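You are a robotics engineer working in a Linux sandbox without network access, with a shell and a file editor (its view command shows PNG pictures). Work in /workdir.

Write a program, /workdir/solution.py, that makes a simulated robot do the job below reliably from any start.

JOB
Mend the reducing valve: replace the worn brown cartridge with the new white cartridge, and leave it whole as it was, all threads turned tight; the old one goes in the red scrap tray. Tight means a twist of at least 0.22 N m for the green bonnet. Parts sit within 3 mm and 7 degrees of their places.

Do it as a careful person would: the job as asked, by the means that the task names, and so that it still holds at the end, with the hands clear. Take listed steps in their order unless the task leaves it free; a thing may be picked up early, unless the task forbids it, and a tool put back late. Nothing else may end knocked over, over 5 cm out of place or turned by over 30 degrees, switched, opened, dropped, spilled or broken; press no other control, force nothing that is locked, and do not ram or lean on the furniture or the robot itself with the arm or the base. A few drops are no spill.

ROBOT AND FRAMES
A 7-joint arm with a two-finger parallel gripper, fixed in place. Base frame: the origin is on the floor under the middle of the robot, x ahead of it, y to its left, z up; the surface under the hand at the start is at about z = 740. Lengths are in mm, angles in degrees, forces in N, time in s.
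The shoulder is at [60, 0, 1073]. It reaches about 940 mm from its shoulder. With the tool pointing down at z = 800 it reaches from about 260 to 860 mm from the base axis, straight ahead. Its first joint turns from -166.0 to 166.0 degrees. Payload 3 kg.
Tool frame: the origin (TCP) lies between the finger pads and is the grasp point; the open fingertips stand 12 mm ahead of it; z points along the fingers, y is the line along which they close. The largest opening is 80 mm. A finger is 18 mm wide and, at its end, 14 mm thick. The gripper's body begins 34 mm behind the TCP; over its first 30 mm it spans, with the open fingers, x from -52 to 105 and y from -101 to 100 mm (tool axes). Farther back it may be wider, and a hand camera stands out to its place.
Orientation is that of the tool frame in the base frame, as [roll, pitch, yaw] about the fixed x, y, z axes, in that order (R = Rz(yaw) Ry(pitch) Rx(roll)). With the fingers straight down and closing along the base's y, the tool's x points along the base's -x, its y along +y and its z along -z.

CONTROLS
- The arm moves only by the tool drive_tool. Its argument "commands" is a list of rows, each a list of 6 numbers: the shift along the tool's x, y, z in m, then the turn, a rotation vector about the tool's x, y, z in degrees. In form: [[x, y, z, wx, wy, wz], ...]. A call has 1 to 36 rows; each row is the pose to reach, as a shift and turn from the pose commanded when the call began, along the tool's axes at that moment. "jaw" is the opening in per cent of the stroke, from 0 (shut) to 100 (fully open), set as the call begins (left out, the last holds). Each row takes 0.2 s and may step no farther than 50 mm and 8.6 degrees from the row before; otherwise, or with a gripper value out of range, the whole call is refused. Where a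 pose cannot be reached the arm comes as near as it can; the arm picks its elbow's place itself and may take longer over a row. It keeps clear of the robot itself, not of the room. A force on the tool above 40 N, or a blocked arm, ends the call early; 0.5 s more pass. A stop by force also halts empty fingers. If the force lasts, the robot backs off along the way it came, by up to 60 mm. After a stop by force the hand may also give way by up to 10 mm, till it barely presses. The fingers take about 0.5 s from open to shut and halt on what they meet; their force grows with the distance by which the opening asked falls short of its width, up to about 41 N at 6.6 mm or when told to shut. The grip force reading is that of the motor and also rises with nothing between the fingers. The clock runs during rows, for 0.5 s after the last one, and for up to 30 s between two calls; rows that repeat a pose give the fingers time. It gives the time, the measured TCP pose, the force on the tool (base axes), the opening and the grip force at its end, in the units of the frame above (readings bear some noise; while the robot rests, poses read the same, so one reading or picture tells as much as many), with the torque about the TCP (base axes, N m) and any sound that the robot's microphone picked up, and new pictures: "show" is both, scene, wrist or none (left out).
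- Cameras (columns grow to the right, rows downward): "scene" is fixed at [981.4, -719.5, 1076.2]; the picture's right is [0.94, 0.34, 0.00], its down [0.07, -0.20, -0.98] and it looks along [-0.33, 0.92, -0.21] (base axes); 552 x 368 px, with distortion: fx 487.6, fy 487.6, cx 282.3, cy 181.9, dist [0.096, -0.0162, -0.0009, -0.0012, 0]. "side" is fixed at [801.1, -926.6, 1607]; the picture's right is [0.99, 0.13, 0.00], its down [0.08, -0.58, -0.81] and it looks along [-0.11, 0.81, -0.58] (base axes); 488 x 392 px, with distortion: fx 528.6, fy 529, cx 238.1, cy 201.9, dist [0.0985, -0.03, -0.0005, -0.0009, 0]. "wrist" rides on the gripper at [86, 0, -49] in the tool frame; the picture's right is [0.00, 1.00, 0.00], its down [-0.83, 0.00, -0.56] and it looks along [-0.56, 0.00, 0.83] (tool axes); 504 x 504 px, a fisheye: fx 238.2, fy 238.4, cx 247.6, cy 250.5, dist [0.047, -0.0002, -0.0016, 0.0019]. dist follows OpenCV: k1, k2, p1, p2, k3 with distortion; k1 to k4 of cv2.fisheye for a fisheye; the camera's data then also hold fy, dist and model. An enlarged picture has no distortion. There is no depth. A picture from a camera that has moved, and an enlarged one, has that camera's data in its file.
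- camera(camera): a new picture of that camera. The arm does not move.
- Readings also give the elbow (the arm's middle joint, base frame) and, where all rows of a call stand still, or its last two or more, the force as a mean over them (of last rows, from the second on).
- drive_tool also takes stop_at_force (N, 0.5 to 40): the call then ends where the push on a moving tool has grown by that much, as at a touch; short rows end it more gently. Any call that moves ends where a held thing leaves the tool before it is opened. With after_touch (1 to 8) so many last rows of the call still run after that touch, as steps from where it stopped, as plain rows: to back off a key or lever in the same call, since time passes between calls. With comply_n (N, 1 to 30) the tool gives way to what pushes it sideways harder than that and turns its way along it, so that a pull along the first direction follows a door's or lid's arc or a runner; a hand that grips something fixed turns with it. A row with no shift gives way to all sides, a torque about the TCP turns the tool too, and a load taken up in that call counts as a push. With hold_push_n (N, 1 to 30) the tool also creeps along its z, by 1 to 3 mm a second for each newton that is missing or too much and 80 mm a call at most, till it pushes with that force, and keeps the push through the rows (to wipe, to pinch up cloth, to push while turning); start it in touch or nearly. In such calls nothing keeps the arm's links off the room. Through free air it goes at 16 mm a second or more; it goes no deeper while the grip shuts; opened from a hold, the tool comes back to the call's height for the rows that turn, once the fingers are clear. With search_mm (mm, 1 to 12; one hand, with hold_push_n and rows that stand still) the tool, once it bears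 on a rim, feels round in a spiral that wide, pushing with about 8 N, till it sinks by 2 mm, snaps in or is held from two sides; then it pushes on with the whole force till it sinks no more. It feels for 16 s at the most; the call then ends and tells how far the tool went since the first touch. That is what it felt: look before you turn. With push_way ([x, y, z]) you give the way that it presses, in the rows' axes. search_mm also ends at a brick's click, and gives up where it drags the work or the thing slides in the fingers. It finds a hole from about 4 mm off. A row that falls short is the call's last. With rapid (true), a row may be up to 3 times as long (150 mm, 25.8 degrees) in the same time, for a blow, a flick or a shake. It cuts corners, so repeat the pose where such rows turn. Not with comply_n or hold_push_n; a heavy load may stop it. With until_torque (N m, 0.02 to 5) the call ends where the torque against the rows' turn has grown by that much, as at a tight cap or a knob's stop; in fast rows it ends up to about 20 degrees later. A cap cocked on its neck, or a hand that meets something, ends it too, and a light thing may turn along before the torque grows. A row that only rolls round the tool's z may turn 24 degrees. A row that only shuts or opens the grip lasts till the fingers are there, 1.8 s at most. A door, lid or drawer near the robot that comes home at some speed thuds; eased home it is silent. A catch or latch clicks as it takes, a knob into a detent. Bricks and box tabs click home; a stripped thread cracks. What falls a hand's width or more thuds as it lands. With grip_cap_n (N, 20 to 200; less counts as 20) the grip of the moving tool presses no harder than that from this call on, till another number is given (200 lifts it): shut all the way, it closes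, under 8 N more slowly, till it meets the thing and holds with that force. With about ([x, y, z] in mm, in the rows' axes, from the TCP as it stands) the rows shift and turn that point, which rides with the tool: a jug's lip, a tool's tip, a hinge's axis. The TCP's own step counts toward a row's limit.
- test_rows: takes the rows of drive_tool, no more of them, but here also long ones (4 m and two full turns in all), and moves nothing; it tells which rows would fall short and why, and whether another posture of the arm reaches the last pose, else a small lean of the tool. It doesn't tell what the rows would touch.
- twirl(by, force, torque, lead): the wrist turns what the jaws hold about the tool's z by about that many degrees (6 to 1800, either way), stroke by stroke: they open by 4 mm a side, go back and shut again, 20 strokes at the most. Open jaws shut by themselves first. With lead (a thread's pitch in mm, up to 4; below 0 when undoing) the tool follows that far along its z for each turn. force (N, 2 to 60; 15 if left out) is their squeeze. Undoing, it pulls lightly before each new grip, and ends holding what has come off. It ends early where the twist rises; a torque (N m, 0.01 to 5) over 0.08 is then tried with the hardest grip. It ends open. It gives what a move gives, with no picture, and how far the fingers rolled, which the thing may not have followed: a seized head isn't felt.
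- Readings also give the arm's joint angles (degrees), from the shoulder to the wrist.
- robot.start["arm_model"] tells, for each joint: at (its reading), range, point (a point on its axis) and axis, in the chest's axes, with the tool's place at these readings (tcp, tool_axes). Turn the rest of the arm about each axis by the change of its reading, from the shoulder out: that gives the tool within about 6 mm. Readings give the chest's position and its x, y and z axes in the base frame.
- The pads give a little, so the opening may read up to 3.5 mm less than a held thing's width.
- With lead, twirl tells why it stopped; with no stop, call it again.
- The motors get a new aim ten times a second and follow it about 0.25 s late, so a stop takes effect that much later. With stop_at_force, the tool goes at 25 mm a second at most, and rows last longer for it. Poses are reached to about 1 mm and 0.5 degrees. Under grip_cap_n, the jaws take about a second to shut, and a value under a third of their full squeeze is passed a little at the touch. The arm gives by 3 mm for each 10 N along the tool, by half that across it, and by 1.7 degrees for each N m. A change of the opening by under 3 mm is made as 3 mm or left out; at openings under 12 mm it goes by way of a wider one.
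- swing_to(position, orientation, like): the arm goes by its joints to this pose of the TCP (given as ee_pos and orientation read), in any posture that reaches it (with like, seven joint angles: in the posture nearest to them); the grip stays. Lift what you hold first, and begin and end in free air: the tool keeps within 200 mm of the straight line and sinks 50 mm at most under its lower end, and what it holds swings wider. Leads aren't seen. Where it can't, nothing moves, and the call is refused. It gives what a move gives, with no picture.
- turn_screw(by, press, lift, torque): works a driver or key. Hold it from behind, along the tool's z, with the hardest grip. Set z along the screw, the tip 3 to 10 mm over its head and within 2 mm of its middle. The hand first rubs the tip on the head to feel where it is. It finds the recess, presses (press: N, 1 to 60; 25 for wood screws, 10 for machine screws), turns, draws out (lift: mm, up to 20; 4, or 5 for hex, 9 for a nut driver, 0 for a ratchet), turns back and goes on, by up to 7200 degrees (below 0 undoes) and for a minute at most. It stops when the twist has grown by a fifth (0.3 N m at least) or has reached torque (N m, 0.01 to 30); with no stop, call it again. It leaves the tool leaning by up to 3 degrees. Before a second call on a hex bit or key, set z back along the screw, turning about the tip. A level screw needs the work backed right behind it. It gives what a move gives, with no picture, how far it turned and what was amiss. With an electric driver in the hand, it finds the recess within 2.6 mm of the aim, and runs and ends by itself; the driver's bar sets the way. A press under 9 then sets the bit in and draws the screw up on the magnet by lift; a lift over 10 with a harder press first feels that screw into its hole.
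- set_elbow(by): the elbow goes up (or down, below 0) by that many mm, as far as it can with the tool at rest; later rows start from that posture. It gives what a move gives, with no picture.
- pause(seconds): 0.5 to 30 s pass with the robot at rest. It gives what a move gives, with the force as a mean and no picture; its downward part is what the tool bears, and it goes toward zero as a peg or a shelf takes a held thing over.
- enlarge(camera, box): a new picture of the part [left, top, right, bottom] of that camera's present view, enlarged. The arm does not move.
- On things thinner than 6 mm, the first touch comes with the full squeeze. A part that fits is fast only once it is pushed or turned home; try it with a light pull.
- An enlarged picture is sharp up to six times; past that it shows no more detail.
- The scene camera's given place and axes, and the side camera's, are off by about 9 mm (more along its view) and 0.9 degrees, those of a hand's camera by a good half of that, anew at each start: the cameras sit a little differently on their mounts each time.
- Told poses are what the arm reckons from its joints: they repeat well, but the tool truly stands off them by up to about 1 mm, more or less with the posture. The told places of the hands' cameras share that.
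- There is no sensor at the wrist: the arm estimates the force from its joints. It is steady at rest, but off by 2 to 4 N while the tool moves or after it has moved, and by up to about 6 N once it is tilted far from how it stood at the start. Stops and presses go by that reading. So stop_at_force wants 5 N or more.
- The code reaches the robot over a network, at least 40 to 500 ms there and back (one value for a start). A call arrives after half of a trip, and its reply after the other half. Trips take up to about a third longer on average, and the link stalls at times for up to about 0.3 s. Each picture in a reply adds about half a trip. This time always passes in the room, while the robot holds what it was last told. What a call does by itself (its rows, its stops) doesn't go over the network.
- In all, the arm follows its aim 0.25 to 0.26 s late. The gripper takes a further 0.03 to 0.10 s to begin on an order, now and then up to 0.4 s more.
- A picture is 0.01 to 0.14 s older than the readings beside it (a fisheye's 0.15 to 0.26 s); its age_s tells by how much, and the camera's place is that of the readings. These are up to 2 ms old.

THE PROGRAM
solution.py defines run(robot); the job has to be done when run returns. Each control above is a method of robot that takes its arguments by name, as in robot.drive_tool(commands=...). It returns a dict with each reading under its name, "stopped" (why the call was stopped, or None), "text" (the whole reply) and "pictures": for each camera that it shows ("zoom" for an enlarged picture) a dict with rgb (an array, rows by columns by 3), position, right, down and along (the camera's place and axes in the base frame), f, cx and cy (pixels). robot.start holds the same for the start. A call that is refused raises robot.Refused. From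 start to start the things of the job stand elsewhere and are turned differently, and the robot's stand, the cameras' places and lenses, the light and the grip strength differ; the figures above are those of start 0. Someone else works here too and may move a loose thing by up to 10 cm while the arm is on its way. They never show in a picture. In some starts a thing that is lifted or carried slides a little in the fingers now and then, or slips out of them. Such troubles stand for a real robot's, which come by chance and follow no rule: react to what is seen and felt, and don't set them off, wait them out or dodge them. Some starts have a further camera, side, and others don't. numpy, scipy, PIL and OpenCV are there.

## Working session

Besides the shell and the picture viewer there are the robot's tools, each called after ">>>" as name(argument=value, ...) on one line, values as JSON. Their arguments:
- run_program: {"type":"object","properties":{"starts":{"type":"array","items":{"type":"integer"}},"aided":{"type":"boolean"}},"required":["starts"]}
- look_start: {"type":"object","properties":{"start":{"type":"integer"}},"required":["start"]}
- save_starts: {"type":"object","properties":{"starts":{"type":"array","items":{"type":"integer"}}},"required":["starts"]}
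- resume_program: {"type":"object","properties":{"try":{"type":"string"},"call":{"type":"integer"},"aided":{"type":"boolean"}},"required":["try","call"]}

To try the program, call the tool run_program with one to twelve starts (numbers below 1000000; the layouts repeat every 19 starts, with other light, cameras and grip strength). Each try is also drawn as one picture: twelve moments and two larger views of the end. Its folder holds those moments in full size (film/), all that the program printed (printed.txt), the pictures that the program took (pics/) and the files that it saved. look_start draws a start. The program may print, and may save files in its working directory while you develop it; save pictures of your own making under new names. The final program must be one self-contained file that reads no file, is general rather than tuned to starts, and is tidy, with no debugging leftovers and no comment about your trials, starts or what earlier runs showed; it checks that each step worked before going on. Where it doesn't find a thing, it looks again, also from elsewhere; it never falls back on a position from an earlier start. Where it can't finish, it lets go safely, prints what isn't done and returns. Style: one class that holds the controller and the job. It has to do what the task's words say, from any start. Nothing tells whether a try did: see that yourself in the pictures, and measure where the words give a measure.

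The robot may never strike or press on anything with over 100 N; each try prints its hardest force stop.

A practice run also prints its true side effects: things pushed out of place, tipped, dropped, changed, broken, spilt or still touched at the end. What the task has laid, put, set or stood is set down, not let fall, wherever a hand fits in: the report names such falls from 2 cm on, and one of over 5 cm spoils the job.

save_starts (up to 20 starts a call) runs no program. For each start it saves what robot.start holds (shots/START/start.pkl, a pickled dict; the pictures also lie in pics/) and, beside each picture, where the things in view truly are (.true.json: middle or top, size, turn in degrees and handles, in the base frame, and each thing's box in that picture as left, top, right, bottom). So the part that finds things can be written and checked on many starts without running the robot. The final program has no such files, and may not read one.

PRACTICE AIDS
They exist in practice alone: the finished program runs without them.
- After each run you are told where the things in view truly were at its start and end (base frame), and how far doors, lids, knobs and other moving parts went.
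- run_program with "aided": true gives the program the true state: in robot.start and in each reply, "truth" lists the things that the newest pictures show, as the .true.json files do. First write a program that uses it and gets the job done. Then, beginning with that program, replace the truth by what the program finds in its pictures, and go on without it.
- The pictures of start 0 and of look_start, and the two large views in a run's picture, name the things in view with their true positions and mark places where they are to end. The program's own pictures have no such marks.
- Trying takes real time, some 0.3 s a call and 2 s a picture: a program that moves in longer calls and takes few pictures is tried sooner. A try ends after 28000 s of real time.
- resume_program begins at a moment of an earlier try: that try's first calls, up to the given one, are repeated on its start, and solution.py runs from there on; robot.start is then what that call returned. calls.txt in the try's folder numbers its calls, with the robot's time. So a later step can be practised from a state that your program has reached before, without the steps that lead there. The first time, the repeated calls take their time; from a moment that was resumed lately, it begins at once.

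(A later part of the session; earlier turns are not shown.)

>>> run_program(starts=[141,142,143,146,148,152,158,159], aided=true)

```text
start 141: the program ran to its end; ended at 1167 s after 491 calls; force stops 0; side effects: rv spring on the floor; picture: runs/057_start141/film.png
truly, at the start (base frame, mm): reducing valve body middle [644.0, 222.0, 788.0], turned -52.0 degrees; white cartridge middle [741.0, 330.0, 775.0], turned -82.0 degrees; yellow scale ring middle [644.0, 222.0, 898.0], turned -52.0 degrees; green bonnet middle [644.0, 222.0, 864.0], turned -52.0 degrees; red setting knob middle [644.0, 222.0, 913.0], turned -52.0 degrees; red scrap tray top [514.0, 448.0, 753.0], turned -47.0 degrees; red scrap tray middle [514.0, 448.0, 764.0], turned -47.0 degrees
truly, at the end (base frame, mm): reducing valve body middle [644.0, 222.0, 788.0], turned -52.0 degrees; white cartridge middle [645.0, 222.0, 829.0], turned -138.0 degrees; blue slip ring middle [645.0, 221.0, 835.0], turned -169.0 degrees; brass spring cup middle [813.0, 150.0, 759.0], turned 73.0 degrees; yellow scale ring middle [675.0, 388.0, 753.0], turned -101.0 degrees; green bonnet middle [763.0, 62.0, 798.0], turned -143.0 degrees; red setting knob middle [788.0, 237.0, 759.0], turned 50.0 degrees; worn brown cartridge middle [515.0, 450.0, 779.0], turned -28.0 degrees; red scrap tray top [514.0, 448.0, 753.0], turned -47.0 degrees; grey kitting board middle [767.0, 315.0, 744.0], turned -47.0 degrees; leaflet middle [747.0, 569.0, 882.0], turned -47.0 degrees; red scrap tray middle [514.0, 448.0, 764.0], turned -47.0 degrees
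Not done, as the spring was not found. Not yet in place: spring, spring cup, bonnet, scale ring, setting knob.

start 142: the program ran to its end; ended at 1907 s after 858 calls; force stops 0; side effects: none; picture: runs/057_start142/film.png
truly, at the start (base frame, mm): reducing valve body middle [565.0, 172.0, 788.0], turned -43.0 degrees; white cartridge middle [779.0, 56.0, 775.0], turned -141.0 degrees; yellow scale ring middle [565.0, 172.0, 898.0], turned -43.0 degrees; green bonnet middle [565.0, 172.0, 864.0], turned -43.0 degrees; red setting knob middle [565.0, 172.0, 913.0], turned -43.0 degrees; red scrap tray top [435.0, 411.0, 753.0], turned -48.0 degrees; grey kitting board middle [687.0, 275.0, 744.0], turned -48.0 degrees
truly, at the end (base frame, mm): reducing valve body middle [565.0, 172.0, 788.0], turned -43.0 degrees; white cartridge middle [566.0, 172.0, 829.0], turned -126.0 degrees; yellow scale ring middle [565.0, 172.0, 898.0], turned -40.0 degrees; green bonnet middle [565.0, 172.0, 864.0], turned -118.0 degrees; red setting knob middle [565.0, 172.0, 913.0], turned -74.0 degrees; worn brown cartridge middle [437.0, 413.0, 779.0], turned -14.0 degrees; red scrap tray top [436.0, 411.0, 753.0], turned -48.0 degrees; grey kitting board middle [687.0, 275.0, 744.0], turned -48.0 degrees; red scrap tray middle [436.0, 411.0, 764.0], turned -48.0 degrees; leaflet middle [671.0, 530.0, 882.0], turned -48.0 degrees
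Done: the new cartridge is in, the valve is whole and tight, and the worn one is in the tray.

start 143: the program ran to its end; ended at 1178 s after 532 calls; force stops 0; side effects: rv cup on the floor; picture: runs/057_start143/film.png
truly, at the start (base frame, mm): reducing valve body middle [669.0, 294.0, 788.0], turned -36.0 degrees; white cartridge middle [785.0, 55.0, 775.0], turned 0.0 degrees; yellow scale ring middle [669.0, 294.0, 898.0], turned -36.0 degrees; green bonnet middle [669.0, 294.0, 864.0], turned -36.0 degrees; red setting knob middle [669.0, 294.0, 913.0], turned -36.0 degrees; red scrap tray top [443.0, 500.0, 753.0], turned -45.0 degrees; red scrap tray middle [443.0, 500.0, 764.0], turned -45.0 degrees
truly, at the end (base frame, mm): reducing valve body middle [669.0, 294.0, 788.0], turned -36.0 degrees; white cartridge middle [670.0, 294.0, 829.0], turned -83.0 degrees; blue slip ring middle [670.0, 293.0, 835.0], turned 36.0 degrees; steel spring middle [670.0, 294.0, 853.0], turned -177.0 degrees; yellow scale ring middle [674.0, 124.0, 753.0], turned -50.0 degrees; green bonnet middle [812.0, 151.0, 798.0], turned -124.0 degrees; red setting knob middle [600.0, 187.0, 759.0], turned -13.0 degrees; worn brown cartridge middle [444.0, 502.0, 779.0], turned -8.0 degrees; red scrap tray top [443.0, 500.0, 753.0], turned -45.0 degrees; grey kitting board middle [702.0, 377.0, 744.0], turned -45.0 degrees; leaflet middle [671.0, 631.0, 882.0], turned -45.0 degrees; red scrap tray middle [443.0, 500.0, 764.0], turned -45.0 degrees
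Not done, as the spring cup was not found. Not yet in place: spring cup, bonnet, scale ring, setting knob.

start 146: the program ran to its end; ended at 1805 s after 751 calls; force stops 0; side effects: rv scale on the floor; picture: runs/057_start146/film.png
truly, at the start (base frame, mm): reducing valve body middle [709.0, 205.0, 788.0], turned -53.0 degrees; white cartridge middle [854.0, 110.0, 775.0], turned 24.0 degrees; yellow scale ring middle [709.0, 205.0, 898.0], turned -53.0 degrees; green bonnet middle [709.0, 205.0, 864.0], turned -53.0 degrees; red setting knob middle [709.0, 205.0, 913.0], turned -53.0 degrees; red scrap tray top [491.0, 414.0, 753.0], turned -47.0 degrees; red scrap tray middle [491.0, 414.0, 764.0], turned -47.0 degrees
truly, at the end (base frame, mm): reducing valve body middle [709.0, 205.0, 788.0], turned -53.0 degrees; white cartridge middle [710.0, 205.0, 829.0], turned 150.0 degrees; yellow scale ring middle [-3807.0, 1838.0, 24.0], turned -127.0 degrees; green bonnet middle [709.0, 205.0, 864.0], turned -129.0 degrees; red setting knob middle [613.0, 125.0, 759.0], turned 63.0 degrees; worn brown cartridge middle [491.0, 415.0, 779.0], turned -26.0 degrees; red scrap tray top [491.0, 414.0, 753.0], turned -47.0 degrees; grey kitting board middle [745.0, 281.0, 744.0], turned -47.0 degrees; leaflet middle [725.0, 535.0, 882.0], turned -47.0 degrees; red scrap tray middle [491.0, 414.0, 764.0], turned -47.0 degrees
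Not done, as the scale ring was not found. Not yet in place: scale ring, setting knob.

start 148: the program ran to its end; ended at 1049 s after 410 calls; force stops 0; side effects: none; picture: runs/057_start148/film.png
truly, at the start (base frame, mm): reducing valve body middle [632.0, 269.0, 788.0], turned -77.0 degrees; white cartridge middle [717.0, 26.0, 775.0], turned 51.0 degrees; yellow scale ring middle [632.0, 269.0, 898.0], turned -77.0 degrees; green bonnet middle [632.0, 269.0, 864.0], turned -77.0 degrees; red setting knob middle [632.0, 269.0, 913.0], turned -77.0 degrees; red scrap tray top [456.0, 418.0, 753.0], turned -44.0 degrees; red scrap tray middle [456.0, 418.0, 764.0], turned -44.0 degrees
truly, at the end (base frame, mm): reducing valve body middle [632.0, 269.0, 788.0], turned -77.0 degrees; white cartridge middle [868.0, 314.0, 768.0], turned 94.0 degrees; blue slip ring middle [649.0, 87.0, 754.0], turned 161.0 degrees; steel spring middle [537.0, 162.0, 767.0], turned -86.0 degrees; brass spring cup middle [450.0, 274.0, 759.0], turned -67.0 degrees; yellow scale ring middle [775.0, 249.0, 753.0], turned -98.0 degrees; green bonnet middle [787.0, 149.0, 798.0], turned -164.0 degrees; red setting knob middle [512.0, 225.0, 759.0], turned -166.0 degrees; worn brown cartridge middle [456.0, 420.0, 779.0], turned -56.0 degrees; red scrap tray top [456.0, 418.0, 753.0], turned -44.0 degrees; grey kitting board middle [716.0, 299.0, 744.0], turned -44.0 degrees; leaflet middle [685.0, 556.0, 882.0], turned -43.0 degrees
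Not done, as the fingers missed the new cartridge. Not yet in place: new cartridge, slip ring, spring, spring cup, bonnet, scale ring, setting knob.

start 152: the program ran to its end; ended at 812 s after 339 calls; force stops 0; side effects: none; picture: runs/057_start152/film.png
truly, at the start (base frame, mm): reducing valve body middle [762.0, 157.0, 788.0], turned -39.0 degrees; white cartridge middle [910.0, -138.0, 775.0], turned -7.0 degrees; yellow scale ring middle [762.0, 157.0, 898.0], turned -39.0 degrees; green bonnet middle [762.0, 157.0, 864.0], turned -39.0 degrees; red setting knob middle [762.0, 157.0, 913.0], turned -39.0 degrees; red scrap tray top [547.0, 301.0, 753.0], turned -45.0 degrees
truly, at the end (base frame, mm): reducing valve body middle [762.0, 157.0, 788.0], turned -39.0 degrees; white cartridge middle [681.0, 76.0, 771.0], turned 116.0 degrees; blue slip ring middle [776.0, -75.0, 754.0], turned -72.0 degrees; steel spring middle [663.0, 12.0, 767.0], turned -20.0 degrees; brass spring cup middle [826.0, -25.0, 759.0], turned -54.0 degrees; yellow scale ring middle [738.0, 1.0, 753.0], turned -51.0 degrees; green bonnet middle [600.0, 112.0, 798.0], turned -113.0 degrees; red setting knob middle [640.0, 58.0, 759.0], turned -100.0 degrees; worn brown cartridge middle [546.0, 302.0, 779.0], turned -19.0 degrees; red scrap tray top [547.0, 301.0, 753.0], turned -45.0 degrees; grey kitting board middle [806.0, 179.0, 744.0], turned -45.0 degrees; red scrap tray middle [547.0, 301.0, 764.0], turned -45.0 degrees
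Not done, as the new cartridge was not found. Not yet in place: new cartridge, slip ring, spring, spring cup, bonnet, scale ring, setting knob.

start 158: the program ran to its end; ended at 1206 s after 498 calls; force stops 0; side effects: none; picture: runs/057_start158/film.png
truly, at the start (base frame, mm): reducing valve body middle [644.0, 431.0, 788.0], turned -31.0 degrees; white cartridge middle [742.0, 253.0, 775.0], turned 8.0 degrees; yellow scale ring middle [644.0, 431.0, 898.0], turned -31.0 degrees; green bonnet middle [644.0, 431.0, 864.0], turned -31.0 degrees; red setting knob middle [644.0, 431.0, 913.0], turned -31.0 degrees; red scrap tray top [447.0, 537.0, 753.0], turned -42.0 degrees
truly, at the end (base frame, mm): reducing valve body middle [644.0, 431.0, 788.0], turned -31.0 degrees; white cartridge middle [644.0, 432.0, 829.0], turned -109.0 degrees; blue slip ring middle [728.0, 477.0, 764.0], turned 26.0 degrees; steel spring middle [675.0, 201.0, 767.0], turned -50.0 degrees; brass spring cup middle [575.0, 262.0, 759.0], turned 20.0 degrees; yellow scale ring middle [650.0, 276.0, 753.0], turned 2.0 degrees; green bonnet middle [487.0, 363.0, 798.0], turned -105.0 degrees; red setting knob middle [516.0, 301.0, 759.0], turned -96.0 degrees; worn brown cartridge middle [446.0, 538.0, 779.0], turned -13.0 degrees; red scrap tray top [447.0, 537.0, 753.0], turned -42.0 degrees; leaflet middle [670.0, 677.0, 882.0], turned -42.0 degrees; grey kitting board middle [710.0, 425.0, 744.0], turned -42.0 degrees; red scrap tray middle [447.0, 537.0, 764.0], turned -42.0 degrees
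Not done, as the fingers missed the slip ring. Not yet in place: slip ring, spring, spring cup, bonnet, scale ring, setting knob.

start 159: the program ran to its end; ended at 1745 s after 795 calls; force stops 1, the hardest at 40 N; side effects: none; picture: runs/057_start159/film.png
truly, at the start (base frame, mm): reducing valve body middle [712.0, 198.0, 788.0], turned -43.0 degrees; white cartridge middle [857.0, 54.0, 775.0], turned 141.0 degrees; yellow scale ring middle [712.0, 198.0, 898.0], turned -43.0 degrees; green bonnet middle [712.0, 198.0, 864.0], turned -43.0 degrees; red setting knob middle [712.0, 198.0, 913.0], turned -43.0 degrees; red scrap tray top [548.0, 344.0, 753.0], turned -42.0 degrees
truly, at the end (base frame, mm): reducing valve body middle [712.0, 198.0, 788.0], turned -43.0 degrees; white cartridge middle [713.0, 198.0, 829.0], turned 47.0 degrees; yellow scale ring middle [859.0, 243.0, 753.0], turned -100.0 degrees; green bonnet middle [712.0, 198.0, 864.0], turned -117.0 degrees; red setting knob middle [600.0, 138.0, 759.0], turned -46.0 degrees; worn brown cartridge middle [549.0, 344.0, 779.0], turned -25.0 degrees; red scrap tray top [549.0, 344.0, 753.0], turned -42.0 degrees; grey kitting board middle [813.0, 235.0, 744.0], turned -42.0 degrees; leaflet middle [771.0, 487.0, 882.0], turned -42.0 degrees; red scrap tray middle [549.0, 344.0, 764.0], turned -42.0 degrees
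Not done, as the fingers missed the scale ring. Not yet in place: scale ring, setting knob.
```

```bash
cd /workdir && for s in 148 152 158 159; do echo "== $s"; L=runs/057_start$s/log.txt; n=$(grep -n DROP $L | tail -1 | cut -d: -f1); tail -n +$n $L | grep -E "DROP|take|drive|grip|holds|pose|sightings|MOVED|SET_DOWN|!!" | grep -v "bonnet" | cut -c1-205 | head -24; done
```

```text
== 148
179  379 DROP new [654.9 321.6 891.5] d 56
190  394  pose new at [654.9 321.6 775.1] -> [611.8 315.7 793.8] slope 139 head 8 score 0.17 true [868. 314. 733.] tilt 123 ERR [-239.3    4.2   17.9] cpu 6.7
197  415  sightings new [847.5 312.5 780.3] [695.  372.5 780.3] [527.5 145.  780.3] [695.  320.  835.3] true [868. 314. 733.] tilt 123
204  432  pose new at [847.5 312.5 780.3] -> [846.1 315.6 781.3] slope 123 head 0 score 0.50 true [868. 314. 733.] tilt 123 ERR [-0.2  1.7 14.8] cpu 6.4
206  447  take new [863.3 316.  769.9] rating -59.4 room -5.8 yaw 180 lean -35 w 44.0 open 52 sq 1 pr 0
210  463    drive {'stop_at_force': 7.0} 36 [863.4, 315.6, 901.0] [-179.3, -35.4, 0.1] F [-2.6, 1.9, 1.0] M [0.01, 0.05, -0.02] gap 52.1 0.0 in row 16: the force on the tool changed by as much as was asked
212  468 !! in pick RuntimeError the fingers missed the new cartridge
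227  502  pose new at [867.5 316.  767.1] -> [845.6 315.6 782.2] slope 123 head -0 score 0.51 true [868. 314. 733.] tilt 123 ERR [-0.5  1.5 16. ] cpu 6.1
235  527  take new [846.7 316.2 780.6] rating -62.2 room -7.8 yaw -0 lean 28 w 29.0 open 37 sq 1 pr 0
240  546    drive {'stop_at_force': 7.0} 36 [846.7, 316.4, 892.4] [180.0, 28.2, 179.7] F [-2.2, 0.3, 0.4] M [0.06, 0.02, 0.03] gap 36.9 0.2 in row 28: the force on the tool changed by as much as was asked;
242  551 !! in pick RuntimeError the fingers missed the new cartridge
256  581  pose new at [866.  316.1 768.2] -> [845.8 315.2 782.5] slope 124 head 1 score 0.40 true [868. 314. 733.] tilt 123 ERR [-0.6  1.6 15.3] cpu 6.2
263  602  sightings new [847.5 312.5 780.3] [527.5 145.  780.3] [652.5 330.  835.3] [707.5 375.  780.3] true [868. 314. 733.] tilt 123
270  619  pose new at [847.5 312.5 780.3] -> [845.5 315.5 781.7] slope 123 head -0 score 0.59 true [868. 314. 733.] tilt 123 ERR [-0.6  1.4 15.5] cpu 6.0
279  656  take new [863.2 315.7 770.4] rating -65.2 room -5.7 yaw 180 lean -35 w 44.0 open 52 sq 1 pr 0
283  672    drive {'stop_at_force': 7.0} 36 [863.2, 315.0, 895.7] [-178.9, -35.2, -0.5] F [-0.8, 1.2, 0.0] M [0.06, -0.05, -0.15] gap 51.8 0.1 in row 20: the force on the tool changed by as much as was ask
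285  677 !! in pick RuntimeError the fingers missed the new cartridge
300  711  pose new at [867.4 315.7 767.7] -> [845.8 315.6 781.9] slope 123 head -0 score 0.64 true [868. 314. 733.] tilt 123 ERR [-0.3  1.5 15.7] cpu 6.3
308  746  take new [846.9 316.  780.3] rating -68.5 room -8.0 yaw -0 lean 28 w 29.0 open 37 sq 1 pr 0
313  765    drive {'stop_at_force': 7.0} 36 [847.2, 315.7, 884.3] [179.1, 28.0, 179.8] F [-1.6, 0.7, 1.6] M [0.09, -0.05, 0.04] gap 36.9 0.0 in row 35: the force on the tool changed by as much as was asked
315  770 !! in pick RuntimeError the fingers missed the new cartridge
329  800  pose new at [866.2 315.9 767.9] -> [845.9 315.8 781.8] slope 123 head -0 score 0.63 true [868. 314. 733.] tilt 123 ERR [-0.3  1.8 15.4] cpu 6.2
337  834  take new [857.6 311.6 775.2] rating -70.1 room -4.6 yaw 37 lean 28 w 43.5 open 51 sq 0 pr 0
343  856    drive {'stop_at_force': 7.0} 19 [857.5, 311.4, 799.9] [179.4, 28.2, -143.0] F [-2.7, 0.3, 2.9] M [0.05, 0.06, -0.11] gap 51.1 0.1 in row 6: the force on the tool changed by as much as was asked
== 152
197  433 DROP new [729.8 177.2 890.1] d 38
207  447  pose new at [729.8 177.2 774.8] -> [726.4 198.4 809.1] slope 132 head -142 score 0.16 true [681.  76. 734.] tilt 71 ERR [ 30.2 110.6  36. ] cpu 6.6
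214  470  sightings new [652.5  72.5 780. ] [697.5  82.5 780. ] [642.5   5.  780. ] [830. 215. 780.] true [681.  76. 734.] tilt 71
222  487  pose new at [652.5  72.5 780. ] -> [697.7  79.1 795.5] slope 107 head -161 score 0.19 true [681.  76. 734.] tilt 71 ERR [-6.8 -4.8 32. ] cpu 6.7
229  504  pose new at [697.5  82.5 780. ] -> [698.8  78.3 825.3] slope 178 head -152 score 0.16 true [681.  76. 734.] tilt 71 ERR [16.9  1.8 39.1] cpu 6.8
235  520  pose new at [761.3 156.5 828.8] -> [752.5 151.2 835.4] slope 45 head 42 score 0.19 true [681.  76. 734.] tilt 71 ERR [85.3 87.6 91.7] cpu 6.7
242  538  pose new at [642.5   5.  780. ] -> [640.2  15.4 742.9] slope 31 head -7 score 0.28 true [681.  76. 734.] tilt 71 ERR [-27.6 -62.1   2.1] cpu 6.9
250  560  pose new at [830. 215. 780.] -> [818.  249.3 802.5] slope 132 head -134 score 0.20 true [681.  76. 734.] tilt 71 ERR [123.5 159.3  29.7] cpu 6.6
257  582  sightings new [655.   77.5 780. ] [647.5 812.5 780. ] [702.5  77.5 780. ] [630. 755. 780.] true [681.  76. 734.] tilt 71
265  602  pose new at [655.   77.5 780. ] -> [664.7  67.  822. ] slope 177 head -66 score 0.17 true [681.  76. 734.] tilt 71 ERR [-15.8 -10.1  35.8] cpu 6.9
272  626  pose new at [647.5 812.5 780. ] -> [644.2 804.3 799. ] slope 135 head -134 score 0.11 true [681.  76. 734.] tilt 71 ERR [-49.7 715.1  24.4] cpu 5.0
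278  644  pose new at [761.3 156.5 828.8] -> [752.1 151.2 834.8] slope 45 head 42 score 0.19 true [681.  76. 734.] tilt 71 ERR [84.9 87.5 91.3] cpu 6.9
285  662  pose new at [702.5  77.5 780. ] -> [702.5  75.1 826.1] slope 168 head 146 score 0.17 true [681.  76. 734.] tilt 71 ERR [17.1  2.  40.1] cpu 6.9
292  686  pose new at [630. 755. 780.] -> [639.7 774.9 827.8] slope 135 head -135 score 0.12 true [681.  76. 734.] tilt 71 ERR [-54.1 685.9  52.8] cpu 6.1
301  711  sightings new [652.5  72.5 780. ] [697.5  82.5 780. ] [780.  192.5 835. ] [642.5   5.  780. ] true [681.  76. 734.] tilt 71
309  730  pose new at [652.5  72.5 780. ] -> [657.8  68.8 816.3] slope 174 head 66 score 0.17 true [681.  76. 734.] tilt 71 ERR [-22.   -4.6  30. ] cpu 7.1
316  747  pose new at [697.5  82.5 780. ] -> [700.6  79.5 825.8] slope 169 head -174 score 0.17 true [681.  76. 734.] tilt 71 ERR [14.5  3.  39.8] cpu 7.1
322  763  pose new at [761.3 156.5 828.8] -> [744.9 130.9 863.1] slope 137 head 40 score 0.18 true [681.  76. 734.] tilt 71 ERR [77.3 66.1 87.1] cpu 7.2
328  779  pose new at [780.  192.5 835. ] -> [806.6 177.2 879.2] slope 167 head -158 score 0.18 true [681.  76. 734.] tilt 71 ERR [120.3  99.1  93.2] cpu 6.8
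335  797  pose new at [642.5   5.  780. ] -> [641.3  14.1 744.2] slope 30 head -5 score 0.26 true [681.  76. 734.] tilt 71 ERR [-26.6 -63.    3.4] cpu 7.7
335  797 !! in find LookupError the new cartridge was not found
== 158
285  636 DROP slip [682.1 422.5 884.3] d 39
296  652  pose slip at [682.1 422.5 754.1] -> [706.9 436.6 759.5] slope 76 head 146 score 0.15 true [728. 477. 746.] tilt 29 ERR [-25.1 -37.7  -8.2] cpu 3.7
303  671  sightings slip [725.  482.5 780.1] [705.  445.  810.1] [667.5 465.  810.1] [677.5 412.5 810.1] true [728. 477. 746.] tilt 29
310  687  pose slip at [725.  482.5 780.1] -> [729.6 478.3 759.8] slope 29 head -137 score 0.66 true [728. 477. 746.] tilt 29 ERR [-0.2 -0.4  2.9] cpu 4.0
313  701  take slip [727.3 476.6 771.2] rating -41.3 room -7.9 yaw 51 lean 28 w 44.3 open 52 sq 1 pr 0
318  715    drive {'stop_at_force': 7.0} 22 [727.0, 475.3, 799.3] [179.8, 27.8, -129.2] F [0.8, -4.6, 2.3] M [0.13, 0.11, 0.41] gap 52.0 0.1 in row 5: the force on the tool changed by as much as was asked;
320  718 !! in pick RuntimeError the fingers missed the slip ring
334  749  pose slip at [727.3 476.6 764.2] -> [729.4 478.2 760. ] slope 29 head -137 score 0.62 true [728. 477. 746.] tilt 29 ERR [-0.4 -0.4  3.1] cpu 3.8
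343  785  take slip [726.9 477.2 771.5] rating -41.8 room -7.4 yaw 216 lean -29 w 44.3 open 52 sq 1 pr 0
347  795    drive {'stop_at_force': 7.0} 36 [726.9, 477.3, 805.4] [180.0, -28.5, 35.4] F [2.7, 0.1, 2.9] M [0.02, 0.28, 0.12] gap 52.0 0.0 in row 29: the force on the tool changed by as much as was asked; 
349  798 !! in pick RuntimeError the fingers missed the slip ring
363  831  pose slip at [726.9 477.2 764.4] -> [729.5 478.2 759.9] slope 29 head -137 score 0.59 true [728. 477. 746.] tilt 29 ERR [-0.3 -0.4  3. ] cpu 4.4
372  865  take slip [726.7 476.5 771.4] rating -47.1 room -7.7 yaw 51 lean 28 w 44.3 open 52 sq 1 pr 0
376  877    drive {'stop_at_force': 7.0} 22 [726.3, 475.8, 800.7] [179.7, 27.5, -129.1] F [-0.1, -3.7, 0.3] M [0.26, 0.13, 0.32] gap 52.0 0.0 in row 4: the force on the tool changed by as much as was asked
378  881 !! in pick RuntimeError the fingers missed the slip ring
392  911  pose slip at [726.7 476.5 764.3] -> [729.5 478.2 760. ] slope 29 head -137 score 0.56 true [728. 477. 746.] tilt 29 ERR [-0.3 -0.4  3.1] cpu 3.8
401  946  take slip [726.8 477.2 771.5] rating -47.8 room -7.3 yaw 216 lean -29 w 44.3 open 52 sq 1 pr 0
405  957    drive {'stop_at_force': 7.0} 36 [727.7, 477.6, 803.8] [179.9, -28.4, 35.5] F [0.1, -0.2, 2.4] M [0.06, 0.15, -0.06] gap 52.0 0.0 in row 30: the force on the tool changed by as much as was asked
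407  960 !! in pick RuntimeError the fingers missed the slip ring
421  993  pose slip at [726.8 477.2 764.4] -> [729.6 478.3 759.7] slope 29 head -138 score 0.57 true [728. 477. 746.] tilt 29 ERR [-0.2 -0.4  2.8] cpu 3.8
430 1025  take slip [727.2 476.8 771.2] rating -53.4 room -7.9 yaw 51 lean 28 w 44.3 open 52 sq 1 pr 0
435 1038    drive {'stop_at_force': 7.0} 22 [727.1, 475.8, 800.4] [-179.7, 27.4, -128.9] F [-0.1, -3.8, 2.6] M [0.13, 0.25, 0.29] gap 52.0 0.1 in row 5: the force on the tool changed by as much as was aske
437 1042 !! in pick RuntimeError the fingers missed the slip ring
451 1072  pose slip at [727.2 476.8 764.1] -> [729.5 478.3 759.7] slope 29 head -138 score 0.59 true [728. 477. 746.] tilt 29 ERR [-0.3 -0.4  2.7] cpu 3.5
== 159
625 1319 DROP scale [758.4 187.  943.5] d 48
634 1332  pose scale at [758.4 187.  754.2] -> [755.9 179.9 758.7] slope 11 head 45 score 0.07 true [859. 243. 749.] tilt 180 ERR [-102.5  -62.5    5.2] cpu 3.2
641 1350  sightings scale [865.  255.  755.1] [825.  237.5 780.1] [792.5 207.5 810.1] [787.5 270.  810.1] true [859. 243. 749.] tilt 180
647 1363  pose scale at [865.  255.  755.1] -> [859.4 243.6 748.5] slope 0 head -135 score 0.57 true [859. 243. 749.] tilt 180 ERR [ 0.4  0.6 -0.6] cpu 0.2
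649 1370  take scale [857.6 242.6 766. ] rating -45.9 room -7.6 yaw 2 lean 28 w 46.0 open 54 sq 1 pr 1
654 1389    drive {'stop_at_force': 7.0} 36 [860.2, 244.3, 815.9] [179.7, 28.7, -177.9] F [0.1, -0.8, -0.5] M [0.35, 0.01, 0.02] gap 54.0 0.1 in row 33: the arm was blocked (hand on something outside); the
656 1393 !! in pick RuntimeError the fingers missed the scale ring
669 1419  pose scale at [857.6 242.6 754.2] -> [859.4 243.6 748.3] slope 0 head -124 score 0.61 true [859. 243. 749.] tilt 180 ERR [ 0.4  0.6 -0.8] cpu 0.2
671 1424  take scale [858.2 241.9 766.2] rating -47.4 room -8.4 yaw 152 lean -35 w 46.0 open 54 sq 1 pr 1
677 1448    drive {'stop_at_force': 7.0} 36 [858.8, 242.3, 829.8] [-179.2, -35.2, -28.3] F [-0.2, 0.7, 2.4] M [0.13, 0.23, 0.05] gap 54.0 0.0 in row 16: the force on the tool changed by as much as was aske
679 1453 !! in pick RuntimeError the fingers missed the scale ring
692 1479  pose scale at [858.2 241.9 754.2] -> [859.3 243.5 748.9] slope 0 head 117 score 0.63 true [859. 243. 749.] tilt 180 ERR [ 0.3  0.6 -0.2] cpu 0.3
694 1482  take scale [859.  241.9 765.6] rating -47.8 room -9.3 yaw 182 lean -20 w 46.0 open 54 sq 1 pr 1
699 1502    drive {'stop_at_force': 7.0} 23 [863.7, 243.6, 800.3] [-179.9, -21.1, 2.0] F [1.1, -1.6, -0.6] M [0.31, 0.17, -0.01] gap 54.0 0.1 in row 9: the arm was blocked (forearm on something outside); t
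701 1507 !! in pick RuntimeError the fingers missed the scale ring
714 1534  pose scale at [859.  241.9 754.2] -> [859.3 243.5 748.4] slope 0 head 43 score 0.55 true [859. 243. 749.] tilt 180 ERR [ 0.4  0.5 -0.8] cpu 2.9
716 1543  take scale [857.8 242.2 766. ] rating -51.9 room -7.6 yaw 2 lean 28 w 46.0 open 54 sq 1 pr 1
721 1562    drive {'stop_at_force': 7.0} 36 [861.7, 245.5, 817.0] [179.4, 28.8, -178.1] F [-0.3, -0.5, 0.2] M [0.2, 0.09, 0.09] gap 54.0 0.1 in row 33: the arm was blocked (forearm on something outside); t
723 1566 !! in pick RuntimeError the fingers missed the scale ring
736 1591  pose scale at [857.8 242.2 754.2] -> [859.4 243.5 748.9] slope 0 head 57 score 0.54 true [859. 243. 749.] tilt 180 ERR [ 0.4  0.5 -0.2] cpu 3.0
738 1601  take scale [858.4 241.7 766. ] rating -53.3 room -15.3 yaw 32 lean 28 w 46.0 open 54 sq 1 pr 1
743 1620    drive {'stop_at_force': 7.0} 36 [861.2, 242.0, 817.2] [180.0, 28.7, -148.0] F [1.9, -0.9, -0.8] M [0.3, 0.32, 0.05] gap 54.0 0.0 in row 32: the arm was blocked (forearm on something outside); t
745 1624 !! in pick RuntimeError the fingers missed the scale ring
758 1649  pose scale at [858.4 241.7 754.2] -> [859.5 243.4 749.7] slope 0 head 86 score 0.79 true [859. 243. 749.] tilt 180 ERR [0.5 0.4 0.6] cpu 0.2
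```

```bash
cd /workdir; ls; ls dev | head -100; wc -l src.py
```

```text
__pycache__
dev
pics
runs
shots
solution.py
src.py
start0
build.sh
c1.py
cal3.npy
calev.py
data.py
dd.py
debug.py
dr.sh
e1.py
e10.py
e11.py
e12.py
e13.py
e2.py
e3.py
e4.py
e5.py
e6.py
e7.py
e8.py
e9.py
explib.py
fitdev.py
g74.py
g74b.py
g74c.py
leafev.py
leafev2.py
leafev3.py
leafev4.py
leafev5.py
leafev6.py
lg.sh
m1.py
m2.py
m3.py
mont.py
o.png
off.py
pose.py
pp.sh
s1.py
seatstat.py
seq.sh
slips.py
src_v1.py
src_v2a.py
src_v2b.py
src_v2c.py
src_v2d.py
src_v2e.py
src_v2f.py
src_v2g.py
src_v2h.py
src_v2i.py
src_v2j.py
src_v2k.py
src_v2l.py
st.py
st139.pkl
state74.pkl
t1.py
t2.py
t3.py
t4.py
t5.py
t6.py
tight.py
trayev.py
v1.py
v2.py
v3.py
x1.py
x2.py
x3.py
x4.py
x5.py
y1.py
y2.py
y3.py
y4.py
y5.py
y6.py
y7.py
y8.py
y9.py
zone.py
1321 src.py
```

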